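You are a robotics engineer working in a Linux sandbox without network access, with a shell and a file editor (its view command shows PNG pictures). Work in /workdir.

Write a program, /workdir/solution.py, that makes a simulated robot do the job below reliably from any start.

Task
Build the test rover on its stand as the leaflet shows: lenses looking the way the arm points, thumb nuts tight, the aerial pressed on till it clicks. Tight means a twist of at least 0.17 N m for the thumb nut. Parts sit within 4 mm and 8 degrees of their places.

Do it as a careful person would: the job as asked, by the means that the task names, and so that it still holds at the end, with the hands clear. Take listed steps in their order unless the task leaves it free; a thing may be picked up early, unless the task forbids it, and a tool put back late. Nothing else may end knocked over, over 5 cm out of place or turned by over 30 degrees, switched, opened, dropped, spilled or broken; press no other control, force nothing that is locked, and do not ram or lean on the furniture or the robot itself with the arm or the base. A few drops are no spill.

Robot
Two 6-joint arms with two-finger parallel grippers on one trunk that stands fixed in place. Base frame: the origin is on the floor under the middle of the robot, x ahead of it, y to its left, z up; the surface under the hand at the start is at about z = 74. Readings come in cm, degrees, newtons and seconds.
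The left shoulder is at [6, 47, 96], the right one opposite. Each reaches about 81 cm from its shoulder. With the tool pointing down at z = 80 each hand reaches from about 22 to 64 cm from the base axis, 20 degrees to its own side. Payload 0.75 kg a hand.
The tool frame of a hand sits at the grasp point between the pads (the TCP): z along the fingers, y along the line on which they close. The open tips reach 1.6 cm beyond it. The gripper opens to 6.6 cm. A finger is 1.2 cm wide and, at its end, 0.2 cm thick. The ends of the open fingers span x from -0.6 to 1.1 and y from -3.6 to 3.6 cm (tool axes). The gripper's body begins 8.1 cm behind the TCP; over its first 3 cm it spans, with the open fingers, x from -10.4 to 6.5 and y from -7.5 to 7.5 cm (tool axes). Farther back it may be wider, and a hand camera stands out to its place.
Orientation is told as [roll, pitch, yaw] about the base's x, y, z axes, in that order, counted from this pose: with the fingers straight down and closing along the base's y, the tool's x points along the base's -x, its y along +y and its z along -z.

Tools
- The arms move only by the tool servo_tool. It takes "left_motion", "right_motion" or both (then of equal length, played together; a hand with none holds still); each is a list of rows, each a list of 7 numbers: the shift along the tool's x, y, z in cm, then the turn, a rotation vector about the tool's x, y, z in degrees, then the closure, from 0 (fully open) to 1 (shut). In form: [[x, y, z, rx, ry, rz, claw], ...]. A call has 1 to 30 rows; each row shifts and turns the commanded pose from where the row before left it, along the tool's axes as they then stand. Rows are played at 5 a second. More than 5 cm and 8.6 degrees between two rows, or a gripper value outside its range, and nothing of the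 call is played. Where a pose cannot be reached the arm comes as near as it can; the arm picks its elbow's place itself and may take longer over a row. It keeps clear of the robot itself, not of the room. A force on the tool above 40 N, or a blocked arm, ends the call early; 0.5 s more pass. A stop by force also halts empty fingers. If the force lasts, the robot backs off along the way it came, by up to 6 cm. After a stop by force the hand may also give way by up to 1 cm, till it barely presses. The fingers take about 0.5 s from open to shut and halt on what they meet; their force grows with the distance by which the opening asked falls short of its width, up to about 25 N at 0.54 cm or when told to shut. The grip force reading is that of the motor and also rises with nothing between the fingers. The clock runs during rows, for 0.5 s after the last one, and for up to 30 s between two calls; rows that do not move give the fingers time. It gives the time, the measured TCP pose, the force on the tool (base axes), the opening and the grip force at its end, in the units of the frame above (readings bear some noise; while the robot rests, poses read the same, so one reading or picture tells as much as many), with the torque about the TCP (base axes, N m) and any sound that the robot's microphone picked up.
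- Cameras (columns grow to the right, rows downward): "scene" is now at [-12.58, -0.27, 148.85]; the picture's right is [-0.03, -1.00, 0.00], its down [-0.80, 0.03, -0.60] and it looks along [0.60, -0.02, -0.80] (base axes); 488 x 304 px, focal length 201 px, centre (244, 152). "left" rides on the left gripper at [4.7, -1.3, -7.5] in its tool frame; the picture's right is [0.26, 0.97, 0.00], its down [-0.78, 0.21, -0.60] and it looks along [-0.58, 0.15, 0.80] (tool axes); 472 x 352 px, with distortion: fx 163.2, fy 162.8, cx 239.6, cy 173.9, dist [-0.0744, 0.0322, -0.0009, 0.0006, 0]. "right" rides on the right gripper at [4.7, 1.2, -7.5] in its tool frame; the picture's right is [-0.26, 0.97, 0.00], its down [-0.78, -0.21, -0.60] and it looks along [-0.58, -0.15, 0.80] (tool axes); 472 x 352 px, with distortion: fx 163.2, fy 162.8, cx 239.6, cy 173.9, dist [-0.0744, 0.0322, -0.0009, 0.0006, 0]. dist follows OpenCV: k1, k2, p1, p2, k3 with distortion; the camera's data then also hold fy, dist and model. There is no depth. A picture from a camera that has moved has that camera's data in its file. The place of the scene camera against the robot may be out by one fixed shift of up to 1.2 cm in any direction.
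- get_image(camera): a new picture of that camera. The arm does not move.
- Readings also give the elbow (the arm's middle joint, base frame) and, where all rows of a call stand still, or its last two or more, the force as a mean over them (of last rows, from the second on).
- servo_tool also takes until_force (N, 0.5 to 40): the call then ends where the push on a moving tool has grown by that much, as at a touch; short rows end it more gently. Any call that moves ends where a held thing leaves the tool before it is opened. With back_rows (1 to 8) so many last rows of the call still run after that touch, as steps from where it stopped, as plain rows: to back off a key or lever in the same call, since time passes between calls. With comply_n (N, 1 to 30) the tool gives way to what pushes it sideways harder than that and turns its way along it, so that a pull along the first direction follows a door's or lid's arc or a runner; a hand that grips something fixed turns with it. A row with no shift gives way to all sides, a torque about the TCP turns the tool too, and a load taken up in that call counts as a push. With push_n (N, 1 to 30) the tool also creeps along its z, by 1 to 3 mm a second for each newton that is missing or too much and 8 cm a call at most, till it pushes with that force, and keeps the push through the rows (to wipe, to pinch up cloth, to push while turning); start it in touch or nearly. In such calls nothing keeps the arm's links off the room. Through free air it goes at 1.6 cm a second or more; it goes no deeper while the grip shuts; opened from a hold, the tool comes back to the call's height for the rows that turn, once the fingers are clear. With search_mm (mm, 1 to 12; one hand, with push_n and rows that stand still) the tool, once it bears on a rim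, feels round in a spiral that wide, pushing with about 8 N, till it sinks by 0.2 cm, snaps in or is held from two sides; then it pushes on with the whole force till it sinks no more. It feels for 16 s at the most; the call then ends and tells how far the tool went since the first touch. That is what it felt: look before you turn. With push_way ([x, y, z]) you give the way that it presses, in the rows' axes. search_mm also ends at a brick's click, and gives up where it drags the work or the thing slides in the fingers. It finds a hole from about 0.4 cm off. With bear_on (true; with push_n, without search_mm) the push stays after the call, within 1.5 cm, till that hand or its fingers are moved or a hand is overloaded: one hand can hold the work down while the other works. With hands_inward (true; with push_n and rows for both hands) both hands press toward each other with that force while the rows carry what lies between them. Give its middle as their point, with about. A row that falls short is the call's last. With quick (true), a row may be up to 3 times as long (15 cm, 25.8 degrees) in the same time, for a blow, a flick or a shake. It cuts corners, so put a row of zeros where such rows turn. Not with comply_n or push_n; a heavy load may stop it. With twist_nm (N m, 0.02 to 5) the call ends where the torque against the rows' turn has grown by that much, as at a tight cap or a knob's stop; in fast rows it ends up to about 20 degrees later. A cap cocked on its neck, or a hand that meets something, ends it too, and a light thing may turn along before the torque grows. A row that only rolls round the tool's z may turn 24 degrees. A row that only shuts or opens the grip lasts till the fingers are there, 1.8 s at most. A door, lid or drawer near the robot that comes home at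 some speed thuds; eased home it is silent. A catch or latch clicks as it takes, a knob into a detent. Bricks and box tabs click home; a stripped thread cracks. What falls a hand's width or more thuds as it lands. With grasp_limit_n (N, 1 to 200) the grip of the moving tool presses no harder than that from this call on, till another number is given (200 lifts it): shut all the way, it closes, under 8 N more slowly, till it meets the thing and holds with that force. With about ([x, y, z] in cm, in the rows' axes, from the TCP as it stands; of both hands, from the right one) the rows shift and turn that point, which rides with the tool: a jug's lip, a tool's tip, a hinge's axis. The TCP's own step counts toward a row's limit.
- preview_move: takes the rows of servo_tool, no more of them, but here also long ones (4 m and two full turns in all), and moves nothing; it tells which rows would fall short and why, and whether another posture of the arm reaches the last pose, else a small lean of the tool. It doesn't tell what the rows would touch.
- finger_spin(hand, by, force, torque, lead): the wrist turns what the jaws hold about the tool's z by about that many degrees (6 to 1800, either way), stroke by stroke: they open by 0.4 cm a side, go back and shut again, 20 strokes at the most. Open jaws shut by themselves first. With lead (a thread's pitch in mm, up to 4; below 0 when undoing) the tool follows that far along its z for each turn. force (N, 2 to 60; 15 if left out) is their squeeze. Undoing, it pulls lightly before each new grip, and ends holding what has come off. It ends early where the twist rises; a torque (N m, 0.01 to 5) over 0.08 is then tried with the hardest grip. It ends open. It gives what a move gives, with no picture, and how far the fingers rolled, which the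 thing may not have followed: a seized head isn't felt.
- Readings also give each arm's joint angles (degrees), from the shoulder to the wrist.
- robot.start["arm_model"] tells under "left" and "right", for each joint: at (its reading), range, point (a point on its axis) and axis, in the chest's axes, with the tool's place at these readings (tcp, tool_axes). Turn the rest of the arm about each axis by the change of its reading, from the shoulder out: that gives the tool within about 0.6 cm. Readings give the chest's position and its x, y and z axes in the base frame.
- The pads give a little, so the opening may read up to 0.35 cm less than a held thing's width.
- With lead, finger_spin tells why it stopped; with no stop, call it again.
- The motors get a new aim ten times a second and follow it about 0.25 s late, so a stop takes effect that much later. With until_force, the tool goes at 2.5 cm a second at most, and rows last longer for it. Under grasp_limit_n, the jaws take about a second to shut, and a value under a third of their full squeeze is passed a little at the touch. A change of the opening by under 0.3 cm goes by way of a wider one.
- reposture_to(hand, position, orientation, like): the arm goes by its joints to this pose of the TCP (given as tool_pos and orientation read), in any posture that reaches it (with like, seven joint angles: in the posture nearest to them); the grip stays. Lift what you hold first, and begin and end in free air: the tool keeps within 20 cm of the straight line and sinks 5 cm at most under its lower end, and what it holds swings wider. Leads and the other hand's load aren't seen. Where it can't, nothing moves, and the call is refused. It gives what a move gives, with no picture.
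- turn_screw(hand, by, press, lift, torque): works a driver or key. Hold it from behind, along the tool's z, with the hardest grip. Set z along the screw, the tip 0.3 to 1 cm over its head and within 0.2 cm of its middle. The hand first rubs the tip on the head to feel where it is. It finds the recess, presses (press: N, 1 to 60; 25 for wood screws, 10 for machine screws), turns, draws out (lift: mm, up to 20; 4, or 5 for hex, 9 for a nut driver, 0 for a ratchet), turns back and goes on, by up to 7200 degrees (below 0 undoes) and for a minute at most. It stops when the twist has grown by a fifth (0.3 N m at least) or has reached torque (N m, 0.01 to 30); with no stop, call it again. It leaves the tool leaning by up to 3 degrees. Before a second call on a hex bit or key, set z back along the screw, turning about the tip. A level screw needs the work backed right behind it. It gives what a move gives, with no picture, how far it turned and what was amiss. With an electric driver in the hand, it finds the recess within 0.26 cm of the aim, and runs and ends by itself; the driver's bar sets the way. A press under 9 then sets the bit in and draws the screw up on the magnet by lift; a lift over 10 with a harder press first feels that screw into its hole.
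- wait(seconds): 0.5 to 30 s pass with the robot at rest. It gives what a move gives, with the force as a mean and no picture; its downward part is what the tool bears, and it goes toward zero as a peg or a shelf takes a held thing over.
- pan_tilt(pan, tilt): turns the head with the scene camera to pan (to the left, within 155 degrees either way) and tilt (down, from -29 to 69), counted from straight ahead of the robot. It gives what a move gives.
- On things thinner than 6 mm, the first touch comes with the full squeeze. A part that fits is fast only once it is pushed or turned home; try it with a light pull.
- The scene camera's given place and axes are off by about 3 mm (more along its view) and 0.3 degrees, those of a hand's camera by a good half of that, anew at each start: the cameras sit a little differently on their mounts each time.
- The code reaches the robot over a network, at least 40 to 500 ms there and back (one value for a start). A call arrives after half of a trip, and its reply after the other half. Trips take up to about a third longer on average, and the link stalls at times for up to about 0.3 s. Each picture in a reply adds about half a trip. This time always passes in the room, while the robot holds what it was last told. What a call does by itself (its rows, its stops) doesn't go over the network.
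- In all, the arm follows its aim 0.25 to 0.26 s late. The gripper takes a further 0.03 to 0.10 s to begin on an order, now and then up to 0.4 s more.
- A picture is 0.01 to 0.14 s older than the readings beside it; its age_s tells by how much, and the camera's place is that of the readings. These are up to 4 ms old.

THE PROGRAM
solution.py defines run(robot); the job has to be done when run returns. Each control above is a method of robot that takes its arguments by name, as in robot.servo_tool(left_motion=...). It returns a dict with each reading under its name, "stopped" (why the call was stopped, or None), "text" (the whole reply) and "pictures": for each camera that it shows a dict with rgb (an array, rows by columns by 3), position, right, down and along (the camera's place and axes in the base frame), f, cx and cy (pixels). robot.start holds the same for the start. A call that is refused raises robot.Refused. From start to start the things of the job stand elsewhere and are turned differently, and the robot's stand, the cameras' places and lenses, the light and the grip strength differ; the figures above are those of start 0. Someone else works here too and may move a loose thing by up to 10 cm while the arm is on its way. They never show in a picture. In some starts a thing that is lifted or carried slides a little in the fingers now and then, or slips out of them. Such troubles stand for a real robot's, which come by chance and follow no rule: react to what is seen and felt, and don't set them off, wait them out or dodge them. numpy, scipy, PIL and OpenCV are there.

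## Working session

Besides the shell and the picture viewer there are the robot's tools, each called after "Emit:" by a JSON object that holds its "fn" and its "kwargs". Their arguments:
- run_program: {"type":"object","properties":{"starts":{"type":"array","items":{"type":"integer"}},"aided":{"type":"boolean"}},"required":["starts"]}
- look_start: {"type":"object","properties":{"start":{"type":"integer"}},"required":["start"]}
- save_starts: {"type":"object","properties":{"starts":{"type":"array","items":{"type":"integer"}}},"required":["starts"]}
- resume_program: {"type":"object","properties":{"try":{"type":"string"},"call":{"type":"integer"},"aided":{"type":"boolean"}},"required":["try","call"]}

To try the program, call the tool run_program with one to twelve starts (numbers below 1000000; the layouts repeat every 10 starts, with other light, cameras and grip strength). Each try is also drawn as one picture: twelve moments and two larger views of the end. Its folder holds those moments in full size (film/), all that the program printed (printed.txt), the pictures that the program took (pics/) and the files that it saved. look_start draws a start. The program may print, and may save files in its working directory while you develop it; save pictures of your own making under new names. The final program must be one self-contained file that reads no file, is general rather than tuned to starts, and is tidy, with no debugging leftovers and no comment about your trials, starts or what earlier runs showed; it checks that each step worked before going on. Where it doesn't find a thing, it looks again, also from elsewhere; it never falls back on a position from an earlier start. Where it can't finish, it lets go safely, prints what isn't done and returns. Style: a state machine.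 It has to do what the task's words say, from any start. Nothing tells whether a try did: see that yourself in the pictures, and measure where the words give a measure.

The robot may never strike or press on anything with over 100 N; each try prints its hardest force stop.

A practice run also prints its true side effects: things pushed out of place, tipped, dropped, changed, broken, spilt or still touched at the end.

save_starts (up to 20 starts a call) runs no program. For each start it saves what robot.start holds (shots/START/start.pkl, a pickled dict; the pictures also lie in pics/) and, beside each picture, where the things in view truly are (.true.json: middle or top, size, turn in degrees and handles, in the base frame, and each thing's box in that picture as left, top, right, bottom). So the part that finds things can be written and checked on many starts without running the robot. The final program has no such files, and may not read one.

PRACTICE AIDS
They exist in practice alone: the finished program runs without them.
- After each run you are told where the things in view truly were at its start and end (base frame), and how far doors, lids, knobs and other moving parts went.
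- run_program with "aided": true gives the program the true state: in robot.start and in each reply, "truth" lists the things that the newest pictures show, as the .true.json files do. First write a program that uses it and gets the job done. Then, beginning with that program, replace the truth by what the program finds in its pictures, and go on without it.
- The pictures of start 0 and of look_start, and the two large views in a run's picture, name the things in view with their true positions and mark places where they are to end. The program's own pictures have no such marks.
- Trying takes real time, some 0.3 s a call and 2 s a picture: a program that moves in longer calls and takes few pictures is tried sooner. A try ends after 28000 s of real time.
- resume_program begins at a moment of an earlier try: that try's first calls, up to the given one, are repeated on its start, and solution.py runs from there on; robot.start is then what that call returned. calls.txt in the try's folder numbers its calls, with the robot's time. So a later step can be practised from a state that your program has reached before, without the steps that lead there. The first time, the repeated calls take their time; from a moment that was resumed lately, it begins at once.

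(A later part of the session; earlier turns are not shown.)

```bash
cd /workdir; cat src/10_geometry.py src/20_shapes.py src/30_models.py
```

```text
"""Builds the test rover on its stand.

Every thing on the bench is described by boxes and rods. Pictures are matched against these
models, which places the cameras and the parts in the frame of the bench (origin on the mat under
the middle of the stand). A state machine takes the leaflet's steps in their order: it finds the
part, plans grips and regrips, picks, fits and checks it. Lengths are in cm, angles in degrees.
"""
import os

os.environ.setdefault("OPENBLAS_NUM_THREADS", "1")

import itertools
from collections import Counter, namedtuple
from functools import cached_property

import cv2
import numpy as np
from scipy.linalg import block_diag
from scipy.spatial.distance import cdist
from scipy.spatial.transform import Rotation

cv2.setNumThreads(1)

# ---------------------------------------------------------------- geometry

EX, EY, EZ = np.eye(3)
RANDOM = np.random.default_rng(0)
norm = np.linalg.norm


def unit(v):
    v = np.asarray(v, float)
    return v / np.maximum(norm(v, axis=-1, keepdims=True), 1e-12)


def frame(rotation=np.eye(3), position=(0, 0, 0)):
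    """A 4 x 4 pose, or a stack of them."""
    rotation, position = np.asarray(rotation, float), np.asarray(position, float)
    pose = np.zeros(np.broadcast_shapes(rotation.shape[:-2], position.shape[:-1]) + (4, 4))
    pose[..., :3, :3], pose[..., :3, 3], pose[..., 3, 3] = rotation, position, 1
    return pose


def shift(x=0, y=0, z=0):
    return frame(position=(x, y, z))


def rotation_by(vectors):
    matrices = Rotation.from_rotvec(np.reshape(vectors, (-1, 3))).as_matrix()
    return matrices.reshape(np.shape(vectors) + (3,))


def turn(axis, degrees):
    return frame(rotation_by(np.multiply.outer(np.radians(degrees), axis)))


def inverse(pose):
    back = np.swapaxes(pose[..., :3, :3], -1, -2)
    return frame(back, -(back @ pose[..., :3, 3:])[..., 0])


def carry(pose, points):
    """Points moved by a pose; a stack of poses gives a stack of point sets."""
    moved = np.asarray(points) @ np.swapaxes(pose[..., :3, :3], -1, -2)
    return moved + (pose[..., None, :3, 3] if np.ndim(points) > 1 else pose[..., :3, 3])


def screw(twist, pivot=np.zeros(3)):
    """The motion that turns by twist[:3] (radians) about the pivot and shifts by twist[3:]."""
    rotation = rotation_by(twist[..., :3])
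    return frame(rotation, pivot + twist[..., 3:] - rotation @ pivot)


def twist_between(start, end, pivot):
    """The twist about the pivot that takes one pose to another."""
    motion = end @ inverse(start)
    return np.r_[Rotation.from_matrix(motion[:3, :3]).as_rotvec(), carry(motion, pivot) - pivot]


def angle_between(a, b):
    trace = (a[..., :3, :3] * b[..., :3, :3]).sum((-1, -2))
    return np.degrees(np.arccos(np.clip((trace - 1) / 2, -1, 1)))


def upright(direction):
    """The shortest turn that brings a direction straight up."""
    return frame(Rotation.align_vectors([EZ], [direction])[0].as_matrix())


def spaced(points, count):
    """The indices of so many points that lie far from each other."""
    gaps, chosen = norm(points - points.mean(0), axis=1) + 1e3, []
    for _ in range(count):
        chosen.append(gaps.argmax())
        gaps = np.minimum(gaps, norm(points - points[chosen[-1]], axis=1))
    return np.array(chosen)


def skew(v):
    return np.array([[0, -v[2], v[1]], [v[2], 0, -v[0]], [-v[1], v[0], 0.]])


def spread(degrees, cm):
    """The covariance of a twist with these standard deviations."""
    return np.diag(np.r_[np.radians(degrees) * np.ones(3), np.multiply(cm, np.ones(3))] ** 2)


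# ---------------------------------------------------------------- solids

(UNKNOWN, MAT, TABLE, WHITE, METAL, BLACK, GOLD, YELLOW, ORANGE, RED, GREEN, BLUE, NAVY,
 BROWN) = range(14)

# A box has its half sizes in `half`; a rod has its lower radius, upper radius and half length.
Solid = namedtuple("Solid", "round paint pose half")


def box(paint, x, y, z):
    """A box from ranges along x, y and z; a single number stands for a range about zero."""
    low, high = np.array([r if np.ndim(r) else (-r, r) for r in (x, y, z)], float).T
    return [Solid(False, paint, shift(*(low + high) / 2), abs(high - low) / 2)]


def rod(paint, radius, z, top=None):
    half = np.array([radius, radius if top is None else top, (z[1] - z[0]) / 2])
    return [Solid(True, paint, shift(z=(z[0] + z[1]) / 2), half)]


def walls(paint, x, y, thick, z):
    """Four walls round an opening; x and y are the outer half sizes."""
    return (box(paint, x, (y - thick, y), z) + box(paint, x, (-y, thick - y), z)
            + box(paint, (x - thick, x), y - thick, z) + box(paint, (-x, thick - x), y - thick, z))


def put(pose, solids):
    return [s._replace(pose=pose @ s.pose) for s in solids]


def at(x, y, solids):
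    return put(shift(x, y), solids)


class Shape:
    """A rigid set of solids, with points sampled along its edges and over its faces."""

    def __init__(self, solids, step=0.25):
        self.round = np.array([s.round for s in solids])
        self.paint = np.array([s.paint for s in solids])
        self.pose = np.array([s.pose for s in solids])
        self.half = np.array([s.half for s in solids])
        self.into = inverse(self.pose).astype(np.float32)
        self.extent = self.half.copy()
        self.extent[self.round, :2] = self.half[self.round, :2].max(1, keepdims=True)
        self._sample_edges(step)
        self.low, self.high = self.edges.min(0), self.edges.max(0)
        self.middle = (self.low + self.high) / 2
        self.radius = norm(self.edges - self.middle, axis=1).max()

    def points(self, index, spots):
        """Places of spots that are given in their solids' own measure, from -1 to 1."""
        scale = self.half[index].copy()
        radius = (scale[:, 0] * (1 - spots[:, 2]) + scale[:, 1] * (1 + spots[:, 2])) / 2
        scale[:, :2] = np.where(self.round[index, None], radius[:, None], scale[:, :2])
        return self.directions(index, spots * scale) + self.pose[index, :3, 3]

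    def directions(self, index, vectors):
        return np.einsum("nij,nj->ni", self.pose[index, :3, :3], vectors)

    def distances(self, points):
        """Signed distances from each solid to each point."""
        local = self.into[:, :3, :3] @ points.T.astype(np.float32) + self.into[:, :3, 3:]
        gap = abs(local) - self.half[..., None].astype(np.float32)
        (x, y, z), (lower, upper, half) = local[self.round].swapaxes(0, 1), self.half[self.round].T[..., None]
        slope, out = (upper - lower) / (2 * half), np.sqrt(x * x + y * y)
        flank = (out - (lower + upper) / 2 - slope * np.clip(z, -half, half)) / np.hypot(1, slope)
        gap[self.round, 0], gap[self.round, 1] = np.maximum(flank, out - np.maximum(lower, upper)), -99
        outside = np.maximum(gap, 0)
        return np.sqrt((outside * outside).sum(1)) + np.minimum(gap.max(1), 0)

    @cached_property
    def faces(self):
        """Points scattered over the surface, with their normals and paints."""
        random, areas = np.random.default_rng(0), self.extent.prod(1, keepdims=True) / self.extent
        index, axis = np.divmod(random.choice(areas.size, 2000, p=areas.ravel() / areas.sum()), 3)
        spots = random.uniform(-1, 1, (len(index), 3))
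        normals = np.eye(3)[axis] * np.sign(spots)
        spots = np.where(normals, normals, spots)
        rods = self.round[index]
        spots[rods, :2] = unit(spots[rods, :2]) * abs(spots[rods, :2]).max(1, keepdims=True)
        half, flank = self.half[index], rods & (axis < 2)
        normals[flank] = unit(np.c_[spots[:, :2], (half[:, 0] - half[:, 1]) / (2 * half[:, 2])])[flank]
        points, normals = self.points(index, spots), self.directions(index, normals)
        bare = self.paint_at(points + 0.01 * normals) == UNKNOWN
        return points[bare], normals[bare], self.paint[index[bare]]

    @cached_property
    def hull(self):
        """A few points that stand for the shape when it is carried past other things."""
        points = np.vstack([self.edges, self.faces[0]])
        return points[spaced(points, int(20 + 7 * self.radius))]

    def paint_at(self, points):
        distances = self.distances(points)
        return np.where(distances.min(0) < 0, self.paint[distances.argmin(0)], UNKNOWN)

    def _sample_edges(self, step):
        found = []
        for i, half in enumerate(self.half):
            if self.round[i]:
                for end, radius in ((-1, half[0]), (1, half[1])):
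                    around = np.linspace(0, 2 * np.pi, max(8, int(6.3 * radius / step)), False)
                    out = np.c_[np.cos(around), np.sin(around), 0 * around]
                    found.append((i, out + end * EZ, np.cross(EZ, out), out, end * EZ))
                continue
            for axis, a, b in itertools.product(range(3), (-1, 1), (-1, 1)):
                along, first, second = np.roll(np.eye(3), -axis, 0)
                count = int(2 * half[axis] / max(step, half[axis] / 50) + 0.3)
                spots = np.outer((2 * np.arange(count) + 1 - count) / max(count, 1), along)
                found.append((i, spots + a * first + b * second, along, a * first, b * second))
        index = np.concatenate([np.full(len(f[1]), f[0]) for f in found])
        line = np.concatenate([np.full(len(f[1]), n) for n, f in enumerate(found)])
        spots, along, first, second = (
            np.vstack([np.broadcast_to(f[k], f[1].shape) for f in found]) for k in range(1, 5))
        points = self.points(index, spots)
        along, first, second = (self.directions(index, v) for v in (along, first, second))
        beside = [self.paint_at(points + 0.004 * v)
                  for v in (first - second, second - first, first + second)]
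        flush = ((beside[0] == self.paint[index]) & (beside[1] == UNKNOWN)
                 | (beside[1] == self.paint[index]) & (beside[0] == UNKNOWN))
        keep = np.where(beside[2] == UNKNOWN, ~flush,
                        (beside[0] == UNKNOWN) | (beside[1] == UNKNOWN))
        self.edges, self.tangents, self.lines = points[keep], along[keep], line[keep]
        self.edge_solids, self.edge_spots = index[keep], spots[keep]
        counts = np.where(self.round, 2 * self.half[:, 2] / step + 0.3, 0).astype(int)
        self.flank_solids = np.repeat(np.arange(len(counts)), counts)
        self.flank_heights = np.concatenate([(2 * np.arange(n) + 1 - n) / max(n, 1) for n in counts])

    def outline(self, eye):
        """Edge points, with the flanks of the rods as seen from the eye: places, tangents, lines."""
        index = np.tile(self.flank_solids, 2)
        side = np.repeat([-1, 1], len(self.flank_solids))
        local, half = carry(inverse(self.pose), eye)[index], self.half[index]
        slope = (half[:, 1] - half[:, 0]) / (2 * half[:, 2])
        ratio = (half[:, :2].mean(1) + slope * local[:, 2]) / (norm(local[:, :2], axis=1) + 1e-9)
        around = np.arctan2(local[:, 1], local[:, 0]) + side * np.arccos(np.clip(ratio, -1, 1))
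        spots = np.c_[np.cos(around), np.sin(around), np.tile(self.flank_heights, 2)]
        along = self.directions(index, unit(np.c_[spots[:, :2] * slope[:, None], 0 * slope + 1]))
        seen = abs(ratio) < 1
        self.dev = np.r_[self.edge_solids, index[seen]], np.vstack([self.edge_spots, spots[seen]])  # DEV
        return (np.vstack([self.edges, self.points(index, spots)[seen]]),
                np.vstack([self.tangents, along[seen]]),
                np.r_[self.lines, (-2 * index - 1 - (side > 0))[seen]])


class Body:
    """A shape at a pose in the bench's frame."""

    def __init__(self, name, shape, pose):
        self.name, self.shape, self.pose = name, shape, pose

    @property
    def centre(self):
        return carry(self.pose, self.shape.middle)


def clearance(bodies, centres, radii, enough):
    """The least gap between the bodies and a set of balls, for each set in a stack of them."""
    points = centres.reshape(-1, 3)
    radii = np.broadcast_to(radii, centres.shape[:-1]).ravel()
    gaps, spots = np.full(len(points), float(enough)), np.ascontiguousarray(points.T, np.float32)
    reach = (radii + enough).astype(np.float32)
    for body in bodies:
        half = abs(body.pose[:3, :3]) @ (body.shape.high - body.shape.middle)
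        outside = abs(spots - np.float32(body.centre)[:, None]) - np.float32(half)[:, None]
        near = np.flatnonzero(outside.max(0) < reach)
        for some in np.split(near, range(4000, len(near), 4000)) if len(near) else ():
            distances = body.shape.distances(carry(inverse(body.pose), points[some])).min(0)
            gaps[some] = np.minimum(gaps[some], distances - radii[some])
    return gaps.reshape(centres.shape[:-1]).min(-1)


class Scene:
    """The solids of some bodies, ready for casting rays from one eye."""

    def __init__(self, bodies, eye):
        def gather(field):
            return np.concatenate([getattr(b.shape, field) for b in bodies])

        poses = np.concatenate([b.pose @ b.shape.pose for b in bodies])
        self.round, self.half, self.extent = gather("round"), gather("half"), gather("extent")
        self.paint = np.r_[gather("paint"), UNKNOWN]
        self.owner = np.r_[np.repeat(range(len(bodies)), [len(b.shape.half) for b in bodies]), -1]
        self.axes, self.eye = poses[:, :3, :3], carry(inverse(poses), eye)
        towards = poses[:, :3, 3] - eye
        room = (towards ** 2).sum(1) - (self.extent ** 2).sum(1)
        self.towards = towards.astype(np.float32)
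        self.cone = np.where(room > 0, np.sqrt(abs(room)) - 1e-3, -np.inf).astype(np.float32)

    def cast(self, rays):
        """For unit rays: how far they go, and the solid that they meet (-1 for none)."""
        ray, solid = np.nonzero(rays.astype(np.float32) @ self.towards.T > self.cone)
        way = np.einsum("ni,nij->jn", rays[ray], self.axes[solid]) + 1e-12
        eye, extent = self.eye[solid].T, self.extent[solid].T
        middle, width = -eye / way, extent / abs(way)
        enter, leave = (middle - width).max(0), (middle + width).min(0)
        rods = np.flatnonzero(self.round[solid] & (enter < leave))
        (ex, ey, ez), (wx, wy, wz), half = eye[:, rods], way[:, rods], self.half[solid[rods]].T
        slope = (half[1] - half[0]) / (2 * half[2])
        radius, growth = (half[0] + half[1]) / 2 + slope * ez, slope * wz
        a = wx * wx + wy * wy - growth * growth
        b = ex * wx + ey * wy - radius * growth
        c = ex * ex + ey * ey - radius * radius
        first, root = enter[rods], b * b - a * c
        flank = (-b - np.sqrt(abs(root))) / a
        flank = np.where((root > 0) & (flank > first), flank, np.inf)
        enter[rods] = np.where((a * first + 2 * b) * first + c < 0, first, flank)
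        hits = np.flatnonzero((enter < leave) & (enter > 0))
        hits = hits[np.argsort(-enter[hits])]
        depth, met = np.full(len(rays), np.inf), np.full(len(rays), -1)
        depth[ray[hits]], met[ray[hits]] = enter[hits], solid[hits]
        return depth, met


# ---------------------------------------------------------------- models of the bench and the parts

def table_model():
    return (box(TABLE, (-26.48, 53), (-50.06, 53.28), (-4, -1))
            + box(BROWN, (-22, 12), 46, (-1, -1 / 10)) + box(MAT, (-21.96, 11.96), (-46.44, 45.46), (-1 / 10, 0)))


def stand_model():
    top = 4.30
    guide = (box(YELLOW, 0.95, (0, 0.29), (top - 0.30, top + 0.39))
             + put(shift(0, 0, top + 0.36) @ turn(EX, -31.93), box(YELLOW, 0.91, (0, 0.14), (0, 0.88))))
    solids = box(YELLOW, 4.87, 10.53, (0, 0.92)) + box(YELLOW, 5.87, 9.37, (top - 0.23, top))
    for half_turn, side in itertools.product((0, 180), (-1, 1)):
        solids += put(turn(EZ, half_turn) @ shift(side * 3.39, 10.12),
                      guide + box(YELLOW, 0.95, (-1, 0), (top - 0.30, top)))
        solids += put(turn(EZ, half_turn + 90) @ shift(side * 3.88, 5.22), guide)
    for side in (-1, 1):
        solids += at(0, side * 5.95, rod(METAL, 1.30, (1, top - 1 / 10)))
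    return solids


def rack_model():
    top = 8.12
    solids = box(BLACK, 1.58, 9.95, (5.99, top))
    for side in (-1, 1):
        solids += at(0, side * 3.98, box(BLACK, 1.15, 1.16, (0, 7)))
        solids += at(side * 4.68, 0, box(BLACK, 1.10, 9.46, (0, 0.41)))
    return at(4, 32, solids)


def holders_model():
    solids = (at(-17, 16, walls(BLACK, 0.93, 0.93, 0.32, (0, 1.50)))
              + at(-16.97, 8.02, box(BLACK, 0.40, 0.41, (0, 0.95)))
              + at(-16.97, -1.00, rod(BLACK, 0.78, (0, 1.18)))
              + at(-16.97, -7.99, rod(RED, 0.76, (0, 0.59)))
              + at(-16.96, -14.00, walls(BLACK, 0.83, 0.83, 0.30, (0, 3.14))))
    slot = at(-5.57, 0, walls(BLACK, 0.92, 1.53, 0.30, (0, 1.67)))
    return solids + at(0, -49 / 2, slot) + at(0, -39, slot)


def chassis_model():
    rim, floor = 4.27, 0.23
    solids = walls(WHITE, 10.01, 5.01, 0.34, (0, rim)) + box(WHITE, 49 / 5, 24 / 5, (0, floor))
    solids += at(-4.00, 0, walls(BLUE, 3.45, 2.15, 0.29, (floor, 0.92)))
    solids += at(3.80, 0, walls(GREEN, 2.95, 2.45, 0.29, (floor, 0.92)))
    solids += at(10.54, 0, walls(ORANGE, 0.81, 0.83, 0.31, (1.60, 3.67)))
    for side in (-1, 1):
        solids += at(side * 8.59, 0, rod(METAL, 0.49, (floor, 4.22)) + rod(METAL, 0.28, (4, 6.06)))
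        for place in (-1, 0, 1):
            solids += at(place * 7.79, side * 5.53, walls(METAL, 0.83, 0.83, 0.32, (1.61, 3.67)))
    return solids


def leg_model():
    hub = shift(0, 0, -4.82) @ turn(EX, 90)
    return (box(METAL, 0.49, 0.49, (-1.99, 0)) + box(METAL, 0.71, (-7 / 2, 0.44), (0, 0.46))
            + at(0, -3.90, rod(GOLD, 1.07, (-0.82, 1.87))) + box(METAL, 0.61, (-2.23, -1.85), (-5.36, 0))
            + put(hub, rod(BLACK, 2.91, (2.54, 5.24)) + rod(METAL, 0.37, (2, 3))))


def battery_model():
    band = 1.18
    return (box(BLUE, (-3.09, -band), 1.79, (0, 2.86)) + box(BLUE, (band, 3.08), 1.79, (0, 2.85))
            + box(BLACK, band, 1.80, (0, 2.87)))


def computer_model():
    solids = box(GREEN, 2.58, 2.08, (0, 2.24))
    for fin in range(-7, 8, 2):
        solids += at(fin * 0.31, 0, box(GREEN, 0.12, 1.89, (2, 2.85)))
    return solids


def arm_model():
    return (box(ORANGE, 0.47, 0.49, (-1.90, 0)) + box(ORANGE, 0.66, (-2, 0.42), (0, 0.55))
            + at(0, -2.11, rod(ORANGE, 0.89, (-0.59, 2.24))) + box(ORANGE, 0.41, (-6, -2), (0.81, 1.79))
            + at(0, -6.00, rod(BLACK, 0.87, (-0.52, 2.09)) + rod(METAL, 0.18, (-2.59, 0))))


def deck_model():
    top = 0.27
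    solids = (box(METAL, 10.02, 6.30, (0, top)) + box(GOLD, 1.33, 1.14, (top, 2.42))
              + at(-4.51, 3.04, rod(WHITE, 0.78, (top, 1.60)) + rod(BLACK, 0.44, (top, 1.62)))
              + at(-4.52, -3.39, rod(RED, 0.38, (top, 1.04)))
              + at(4.99, -2.99, walls(WHITE, 0.94, 0.94, 0.29, (top, 1.87))))
    for side in (-1, 1):
        solids += at(0, side * 5.01, walls(BLUE, 1.52, 0.62, 0.29, (top, 1.64)))
        solids += at(side * 8.60, 0, rod(BLACK, 0.35, (1 / 10, top + 1 / 100)))
    return solids


def nut_model():
    return rod(BLACK, 1.00, (0, 1.20))


def wing_model():
    return (box(WHITE, 6 / 5, 3 / 10, (-7 / 5, 0)) + box(WHITE, 1.49, 1.04, (0, 1.51))
            + box(NAVY, 6.01, (-6.94, -1.29), (0.29, 0.43)))


def mast_model():
    return (box(WHITE, 0.57, 0.59, (0, 17 / 10)) + rod(WHITE, 0.91, (1.70, 1.98))
            + rod(WHITE, 0.71, (17 / 10, 10)) + rod(GOLD, 0.89, (9.82, 10.40))
            + box(METAL, 0.43, 0.43, (10, 11.59)))


def whip_model():
    shoulder = 1.65
    return (rod(RED, 0.78, (0, shoulder)) + rod(RED, 0.80, (shoulder, 2.22), 0.26)
            + rod(RED, 0.21, (1, 7.45)))


def dish_model():
    rim = 4.62
    return (rod(METAL, 0.41, (0, 2)) + rod(GOLD, 0.67, (1.51, 39 / 10))
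            + rod(GOLD, 0.70, (3.66, rim), 2.49) + rod(METAL, 0.30, (9 / 2, 4.70)))


def head_model():
    solids = box(WHITE, 1.39, 2.69, (1.27, 3.25)) + walls(WHITE, 0.91, 0.86, 0.30, (0, 3 / 2))
    for side in (-1, 1):
        solids += put(shift(0, side * 1.70, 2.27) @ turn(EY, 90), rod(BLACK, 0.73, (1, 2.19)))
    return solids



def beyond_solids():
    """Room behind the mat that the basket and the leaflet take."""
    return (box(WHITE, (13, 45), (8, 60), (-1, 21 / 2))
            + put(shift(18, 0, -1) @ turn(EY, 26), box(WHITE, (0, 20), (-45, 5), (0, 32))))
```

```bash
cd /workdir; cat src/40_vision.py src/50_arm.py
```

```text
# ---------------------------------------------------------------- pictures

# Corners of the convex pieces of a finger in the tool's frame; y counts out from its inner face.
FINGER_PIECES = (
    [(-0.1, 0, 1.65), (0.85, 0, 1.65), (0.85, 0.15, 1.65), (-0.1, 0.15, 1.65), (-1.35, 0, -5.7),
     (-1.35, 2.4, -5.7), (2.3, 0, -4.2), (2.3, 1.9, -4.2), (2.3, 0, -6), (2.3, 2.4, -6)],
    [(x, y, z) for x, z in ((2.3, -4.2), (3, -4.8), (3.1, -5.4), (2.4, -6)) for y in (0, 2.4)],
    [(x, y, z) for x in (-0.6, 2.3) for y in (0, 2.5) for z in (-6, -8.2)])


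class View:
    """An undistorted picture, with the pose of its camera in the bench's frame."""

    def __init__(self, picture, pose):
        self.pose, self.focal = pose, picture["f"]
        self.middle = np.array([picture["cx"], picture["cy"]])
        rgb = np.ascontiguousarray(picture["rgb"], np.uint8)
        self.size = np.array(rgb.shape[1::-1])
        self.open = np.zeros(rgb.shape[:2], np.uint8)
        self.open[2:-2, 2:-2] = 1
        if "dist" in picture:
            ideal = np.array([[self.focal, 0, self.middle[0]], [0, self.focal, self.middle[1]], EZ])
            lens = ideal.copy()
            lens[1, 1] = picture["fy"]
            maps = cv2.initUndistortRectifyMap(lens, np.array(picture["dist"], float), None, ideal,
                                               rgb.shape[1::-1], cv2.CV_32FC1)
            rgb = cv2.remap(rgb, *maps, cv2.INTER_CUBIC, borderMode=cv2.BORDER_REPLICATE)
        self.rgb = rgb
        self.tones = tones(rgb)

    @property
    def centre(self):
        return self.pose[:3, 3]

    def hide_fingers(self, mount, width, margin=2):
        """Marks what the hand itself covers; mount is the camera's pose in the tool's frame."""
        covered = np.zeros_like(self.open)
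        for side, piece in itertools.product((-1, 1), FINGER_PIECES):
            local = carry(inverse(mount), (piece + EY * width / 2) * (1, side, 1))
            pixels = local[:, :2] / np.maximum(local[:, 2:], 0.2) * self.focal + self.middle
            cv2.fillConvexPoly(covered, cv2.convexHull(np.rint(pixels).astype(np.int32)), 1)
        covered[-35:] = 1
        disc = cv2.getStructuringElement(cv2.MORPH_ELLIPSE, (2 * margin + 1,) * 2)
        self.open &= 1 - cv2.dilate(covered, disc)

    def hide_balls(self, centres, radii):
        sight = centres - self.centre
        first = unit(np.cross(sight, self.pose[:3, 0]))
        second, around = np.cross(unit(sight), first), np.arange(8)[:, None, None] * np.pi / 4
        pixels, depth = self.project(centres + radii[:, None] * (np.cos(around) * first + np.sin(around) * second))
        for n in np.flatnonzero(depth.min(0) > 1):
            cv2.fillConvexPoly(self.open, np.rint(pixels[:, n]).astype(np.int32), 0)

    def project(self, points):
        """Pixels and depths of points."""
        local = (points - self.centre) @ self.pose[:3, :3]
        depth = local[..., 2]
        return local[..., :2] / np.maximum(depth, 1e-3)[..., None] * self.focal + self.middle, depth

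    def rays(self, pixels):
        flat = (np.asarray(pixels) - self.middle) / self.focal
        return unit(np.concatenate([flat, np.ones_like(flat[..., :1])], -1)) @ self.pose[:3, :3].T

    def pick(self, image, pixels):
        """The image's values at the nearest pixels."""
        pixels = np.clip(pixels + 0.5, 0, self.size - 1).astype(int)
        return image[pixels[..., 1], pixels[..., 0]]

    def shows(self, pixels):
        return self.pick(self.open, pixels) > 0


def tones(rgb):
    """Brightness and two colour differences, in which dark things keep their contrast."""
    mix = np.array([[0.33, 0.34, 0.33], [1, -1, 0], [0.5, 0.5, -1]], np.float32)
    return ((np.asarray(rgb, np.float32) + 10) / 265) ** 0.7 @ mix.T


PAINT_TONES = tones([(128, 128, 128), (100, 110, 122), (175, 176, 172), (195, 195, 190),
                     (185, 187, 190), (42, 42, 43), (205, 165, 45), (205, 178, 45), (220, 110, 45),
                     (170, 35, 35), (45, 135, 60), (50, 90, 175), (35, 45, 105), (90, 75, 55)])


class Contour:
    """The visible model edges of some bodies in a view, and the picture's edges across them."""

    def __init__(self, view, bodies, scenery, reach, spacing=3):
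        parts = []
        for n, body in enumerate(bodies):
            points, tangents, lines = body.shape.outline(carry(inverse(body.pose), view.centre))
            parts.append((np.full(len(lines), n), points, carry(body.pose, points),
                          tangents @ body.pose[:3, :3].T, lines + 4096 * n + 2048))
        owner, local, points, tangents, lines = (np.concatenate(p) for p in zip(*parts))
        pixels, depth = view.project(points)
        keep = np.flatnonzero((depth > 1) & view.shows(pixels))
        along = view.project(points[keep] + 0.01 * tangents[keep])[0] - pixels[keep]
        across = unit(along[:, ::-1] * (1, -1))
        cell = np.where(abs(along[:, 0]) > abs(along[:, 1]), pixels[keep, 0] // spacing,
                        pixels[keep, 1] // spacing + 500) + 1000 * (along.sum(1) > 0)
        first = np.unique(lines[keep] * 2000 + cell, return_index=True)[1]
        keep, across = keep[first], across[first]
        scene = Scene(list(bodies) + [b for b in scenery if b not in bodies], view.centre)
        sight = points[keep] - view.centre
        seen = scene.cast(unit(sight))[0] > norm(sight, axis=1) - 0.06
        keep, across = keep[seen], across[seen]
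        self.view, self.bodies, self.across = view, bodies, across
        self.owner, self.local, self.pixels = owner[keep], local[keep], pixels[keep]
        self.lines = np.unique(lines[keep], return_inverse=True)[1]
        self.paints = [scene.paint[scene.cast(view.rays(self.pixels + side * across))[1]]
                       for side in (-1, 1)]
        self.dev = [np.concatenate([b.dev[k] for b in bodies])[keep] for k in (0, 1)] if hasattr(bodies[0], "dev") else None  # DEV
        self.steps = np.arange(-reach, reach + 0.1, 0.5)
        self.contrast, self.places = np.zeros(0), self.steps
        self.strength = self._strengths() if len(keep) else np.zeros((0, len(self.steps)))
        self.worth = (0.4 + 0.6 * self.contrast) / (1 + np.bincount(self.lines)[self.lines] / 12)

    def _strengths(self):
        """How well each step across each edge looks like the edge that is expected there."""
        steps = np.r_[self.steps[0] - 0.5, self.steps, self.steps[-1] + 0.5]
        spots = (self.pixels[:, None] + steps[:, None] * self.across[:, None]).astype(np.float32)
        aside = (self.across[:, None, ::-1] * (1, -1)).astype(np.float32)
        profile = sum(cv2.remap(self.view.tones, spots + k * aside, None, cv2.INTER_CUBIC)
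                      for k in (-1, 0, 1)) / 3
        change = profile[:, 2:] - profile[:, :-2]
        size = norm(change, axis=2)
        expected = PAINT_TONES[self.paints[1]] - PAINT_TONES[self.paints[0]]
        expected[(self.paints[0] == UNKNOWN) | (self.paints[1] == UNKNOWN)] = 0
        self.contrast = np.minimum(norm(expected, axis=1) / 0.2, 1)
        agreement = np.einsum("nsk,nk->ns", change, unit(expected)) / (size + 1e-6)
        trust = 1 - self.contrast[:, None] * (1 - np.clip(agreement + 0.3, 0.02, 1))
        before, after = np.roll(size, 1, 1), np.roll(size, -1, 1)
        peak = (size > before) & (size >= after) & self.view.shows(spots[:, 1:-1])
        peak[:, [0, -1]] = False
        bend = np.minimum(before + after - 2 * size, -1e-6)
        self.places = self.steps + np.where(peak, 0.25 * (before - after) / bend, 0)
        return peak * trust * size ** 2 / (size ** 2 + 0.025 ** 2)

    def gearing(self):
        """The edge points, the pixels that they have moved across, and those they move for a cm."""
        poses = np.array([b.pose for b in self.bodies])[self.owner]
        points = np.einsum("nij,nj->ni", poses[:, :3, :3], self.local) + poses[:, :3, 3]
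        pixels, depth = self.view.project(points)
        slant = ((pixels - self.view.middle) * self.across).sum(1)
        pull = np.c_[self.across * self.view.focal, -slant] / np.maximum(depth, 1)[:, None]
        return points, ((pixels - self.pixels) * self.across).sum(1), pull @ self.view.pose[:3, :3].T

    def match(self, moved, blur):
        """The errors of the edge points in pixels, and their weights."""
        errors = self.places - moved[:, None]
        votes = self.strength * np.exp(-0.5 * (errors / np.reshape(blur, (-1, 1))) ** 2)
        total = votes.sum(1)
        self.support = total / (total + 0.3)
        return (votes * errors).sum(1) / (total + 1e-9), self.support * self.worth

    def backing(self, body=None):
        """The share of a body's clear edges that the picture shows, and the number of their points."""
        clear = self.contrast * (self.owner == self.bodies.index(body) if body else 1)
        return clear @ self.support / (0.75 * clear.sum() + 1e-6), clear.sum()


class Fit:
    """Moves views and bodies, within their joint doubt, till model edges lie on the pictures' edges."""

    def __init__(self, things, doubt):
        self.slots = {thing: slice(6 * n, 6 * n + 6) for n, thing in enumerate(things)}
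        self.starts = {thing: (thing.pose, thing.centre) for thing in things}
        self.doubt, self.stiffness, self.twists = doubt, np.linalg.inv(doubt), np.zeros(len(doubt))

    def move(self, change):
        self.twists = self.twists + change
        for thing, (pose, centre) in self.starts.items():
            thing.pose = screw(self.twists[self.slots[thing]], centre) @ pose

    def undo(self):
        for thing, (pose, _) in self.starts.items():
            thing.pose = pose

    def rows(self, contour):
        """How far each edge point moves across its edge with each twist, and how far it has moved."""
        points, moved, pull = contour.gearing()
        rows = np.zeros((len(points), len(self.twists)))
        movers = [(body, contour.owner == n, 1) for n, body in enumerate(contour.bodies)]
        for thing, own, sign in movers + [(contour.view, slice(None), -1)]:
            if thing in self.slots:
                lever = np.cross(points[own] - thing.centre, pull[own])
                rows[own, self.slots[thing]] = sign * np.hstack([lever, pull[own]])
        return rows, moved

    def scatter(self, rows):
        """The doubt of each edge point, in pixels."""
        return np.sqrt(((rows @ self.doubt) * rows).sum(1))

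    def search(self, contour, thing):
        """Tries many poses of one thing, in rounds that close in on the best of them."""
        (rows, moved), slot = self.rows(contour), self.slots[thing]
        if len(rows) < 8:
            return
        follow = self.doubt[:, slot] @ np.linalg.inv(np.linalg.cholesky(self.doubt[slot, slot])).T
        rows = np.float32(rows @ follow)
        width, tries = np.median(norm(rows, axis=1)), RANDOM.normal(size=(1500, 6))
        for blur in np.maximum(width * np.array([0.4, 0.3, 0.2, 0.15]), 1.2):
            bell = np.exp(-0.5 * (np.subtract.outer(contour.steps, contour.steps) / blur) ** 2)
            merit = np.log(0.2 + np.minimum(contour.strength @ bell, 1)) * contour.worth[:, None]
            steps = np.float32(2 * tries) @ rows.T + np.float32(2 * (moved - contour.steps[0]) + 0.5)
            steps = np.clip(steps, 0, len(bell) - 1).astype(np.int32) + len(bell) * np.arange(len(rows))
            scores = np.float32(merit).take(steps).sum(1) - 0.5 * (tries ** 2).sum(1)
            best = tries[np.argsort(-scores)[:20]]
            tries = np.vstack([best, RANDOM.multivariate_normal(best[:5].mean(0), np.cov(best.T), 400)])
        self.move(follow @ best[:3].mean(0))
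        self.doubt = self.doubt - follow @ follow.T * (1 - min(1.5 / width, 1) ** 2)

    def settle(self, contours, shares, finest):
        """Takes a step for each share of the points' doubt, by which their edges are blurred."""
        scatters = [self.scatter(self.rows(contour)[0]) for contour in contours]
        for share in shares:
            matrix, vector = self.stiffness.copy(), -self.stiffness @ self.twists
            for contour, scatter in zip(contours, scatters):
                rows, moved = self.rows(contour)
                blur = np.hypot(finest, share * np.minimum(scatter, 6))
                errors, weights = contour.match(moved, blur)
                weighted = rows.T * (weights / (0.7 * blur) ** 2)
                matrix += weighted @ rows
                vector += weighted @ errors
            self.doubt = np.linalg.inv(matrix)
            self.move(1.2 * self.doubt @ vector)

    def run(self, first):
        """Fits a view and its bodies from coarse to fine; gives the last contour."""
        view, bodies, (rows, _) = first.view, first.bodies, self.rows(first)
        for thing in self.slots:
            own = slice(None) if thing is view else first.owner == bodies.index(thing)
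            width = np.median(np.r_[0, self.scatter(rows[own])])
            if width > 3:
                reach = int(min(2.5 * width, 30))
                self.search(Contour(view, bodies if thing is view else [thing], bodies, reach, 6), thing)
        self.settle([Contour(view, bodies, (), 7, 5)], (1, 0.7, 0.5, 0.3), 1)
        contour = Contour(view, bodies, (), 3)
        self.settle([contour], (2, 1, 0), 0.7)
        return contour


# ---------------------------------------------------------------- the arms

UPPER_ARM, FOREARM, HAND, ELBOW_SET = 30.59, 30.0, 19.98, 11.25
LOWEST = np.array([-100, -95, 24, -165, 10, -168])
HIGHEST = np.array([100, 67, 165, 165, 121, 168])
PARKED = np.array([0, -25, 100, 0, 100, 0.])
WIDE_OPEN = 6.6


def links(joints):
    """The frames of upper arm, forearm and tool, counted from the shoulder."""
    waist, shoulder, elbow, roll, wrist, spin = np.moveaxis(joints, -1, 0)
    upper = turn(EZ, waist) @ turn(EY, shoulder + ELBOW_SET)
    fore = upper @ shift(z=UPPER_ARM) @ turn(EY, elbow - ELBOW_SET) @ turn(EZ, roll)
    return upper, fore, fore @ shift(z=FOREARM) @ turn(EY, wrist) @ turn(EZ, spin) @ shift(z=HAND)


def joints_for(tool):
    """The joint angles that bring the tool to a pose, or stretch the arm toward it."""
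    x, y, z = np.moveaxis(tool[..., :3, 3] - HAND * tool[..., :3, 2], -1, 0)
    span = np.sqrt(x * x + y * y + z * z)
    waist, slant = np.arctan2(y, x), np.arccos(z / span)
    upper, fore = (np.arccos(np.clip((a * a + span * span - b * b) / (2 * a * span), -1, 1))
                   for a, b in ((UPPER_ARM, FOREARM), (FOREARM, UPPER_ARM)))
    upper, fore = slant - upper - np.radians(ELBOW_SET), slant + fore
    x, y, z = np.moveaxis(tool[..., :3, :3], (-2, -1), (0, 1))
    x, y = np.cos(waist) * x + np.sin(waist) * y, np.cos(waist) * y - np.sin(waist) * x
    x, z = np.cos(fore) * x - np.sin(fore) * z, np.sin(fore) * x + np.cos(fore) * z
    return np.degrees(np.stack([waist, upper, fore - upper, np.arctan2(y[2], x[2]),
                                np.arccos(np.clip(z[2], -1, 1)), np.arctan2(z[1], -z[0])], -1))


def loads(joints):
    """The torques of the arm's own weight on its joints, in N m."""
    waist, shoulder, elbow, roll, wrist, _ = np.radians(np.moveaxis(joints, -1, 0))
    out, up = np.sin(shoulder + elbow), np.cos(shoulder + elbow)
    on_elbow = 3.4 * out + 0.8 * (out * np.cos(wrist) + up * np.sin(wrist) * np.cos(roll))
    return np.stack([0 * waist, on_elbow + 5.7 * np.sin(shoulder + np.radians(ELBOW_SET)), on_elbow,
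                     -0.8 * out * np.sin(wrist) * np.sin(roll),
                     0.8 * (up * np.sin(wrist) + out * np.cos(wrist) * np.cos(roll)), 0 * waist], -1)


def strain(joints):
    """A cost that grows toward the ends of the joints' ranges, and is endless beyond them."""
    room = np.minimum(joints - LOWEST, HIGHEST - joints)
    cost = (np.maximum(1 - room / (10, 8, 24, 60, 15, 25), 0) ** 2).sum(-1)
    return np.where(room.min(-1) > 0, 4 * cost, np.inf)


def finger_balls():
    balls = []
    for z in (1.5, 1.1, 0.6, 0, -0.7, -1.5, -2.5, -3.7, -5.2, -7):
        radius = min(0.12 + 0.155 * (1.65 - z), 1.3)
        back, front = min(-0.5, -0.4 + 0.17 * z), min(0.9 + 0.32 * (1.65 - z), 3.1)
        for x in np.linspace(back + radius, front - radius, 3 if z > -2 else 2):
            balls.append((x, 1.15 * radius, z, 1.15 * radius))
    return np.array(balls)


FINGER_BALLS = finger_balls()
HAND_BALLS = np.array(
    [(x, y, -10, 2.3) for x in (-1.3, 1.3) for y in (-5.7, -2.9, 0, 2.9, 5.7)]
    + [(5, y, -8.7, 2) for y in (-1.2, 1.2)] + [(-8.3, y, -11.8, 3) for y in (-1, 1)]
    + [(-4.6, 0, -12.5, 3), (0, 0, -13.5, 4), (0, 0, -17, 3.8), (0, 0, -20, 3.8)])
FOREARM_BALLS = np.array([(0, 0, z, 3.8) for z in (0, 5, 10, 15, 20, 25)])


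def hand_balls(width):
    """Balls (x, y, z, radius) that cover the hand at this opening, in the tool's frame."""
    finger = FINGER_BALLS + (0, width / 2, 0, 0)
    return np.vstack([finger, finger * (1, -1, 1, 1), HAND_BALLS])


def camera_pose(picture):
    axes = np.transpose([picture["right"], picture["down"], picture["along"]])
    return frame(Rotation.from_matrix(axes).as_matrix(), picture["position"])


class Arm:
    """One arm: its readings, and the errors by which its true pose differs from them.

    The rows of `errors` are the joints' offsets, their give under load, and twists of the arm's
    root, of the camera on its mount and of the tool. The last holds only near the present posture.
    """

    DRIFT = spread(0.35, 0.1)
    DOUBT = block_diag(np.diag([1, 1, 1, 9, 4, 7]), np.diag([1e-6, 0.01, 0.03, 0.5, 0.5, 1e-6]),
                       spread(0.5, 0.9), spread(0.2, 0.17), DRIFT)

    def __init__(self, side, start, base):
        self.side, self.shoulder = side, shift(6, 47 if side == "left" else -47, 96)
        self.root, self.errors = base @ self.shoulder, np.zeros((5, 6))
        self.read(start)
        self.mount = inverse(self.shoulder @ links(self.joints)[2]) @ camera_pose(start["pictures"][side])
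        self.aim, self.claw = self.joints, 0.0
        self.seen_at = self.joints
        self.part = self.grip = None

    def read(self, reply):
        angles = Rotation.from_euler("xyz", reply[self.side + "_orientation"], degrees=True)
        tool = frame(angles.as_matrix() * (-1, 1, -1), reply[self.side + "_tool_pos"])
        self.joints = joints_for(inverse(self.shoulder) @ tool)
        self.width = reply[self.side + "_gripper_width"]

    def read_picture(self, picture):
        self.joints = joints_for(inverse(self.shoulder) @ camera_pose(picture) @ inverse(self.mount))

    def frames(self, joints, errors=None):
        """The true frames of forearm, tool and camera on the bench."""
        offsets, give, root, mount, drift = np.moveaxis(self.errors if errors is None else errors, -2, 0)
        _, fore, tool = links(joints + offsets + give * loads(joints))
        root = self.root @ screw(root)
        tool = root @ tool @ screw(drift)
        return root @ fore, tool, tool @ self.mount @ screw(mount)

    @property
    def tool(self):
        return self.frames(self.joints)[1]

    def solve(self, tool):
        """The readings at which the tool truly has this pose on the bench."""
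        offsets, give, root, _, drift = self.errors
        joints = joints_for(inverse(self.root @ screw(root)) @ tool @ inverse(screw(drift))) - offsets
        joints -= give * loads(joints)
        return (joints + 180) % 360 - 180

    def sway(self, link, pivot):
        """How the tool (1) or the camera (2) twists about a pivot with each of the errors."""
        nudged = self.errors + 1e-5 * np.eye(30).reshape(30, 5, 6)
        motions = self.frames(self.joints, nudged)[link] @ inverse(self.frames(self.joints)[link])
        return np.c_[motions[:, (2, 0, 1), (1, 2, 0)], carry(motions, pivot) - pivot].T / 1e-5

    def balls(self, joints, width):
        """Centres and radii of balls that cover hand and forearm."""
        fore, tool, _ = self.frames(joints)
        hand = hand_balls(width)
        return (np.concatenate([carry(tool, hand[:, :3]), carry(fore, FOREARM_BALLS[:, :3])], -2),
                np.r_[hand[:, 3], FOREARM_BALLS[:, 3]])
```

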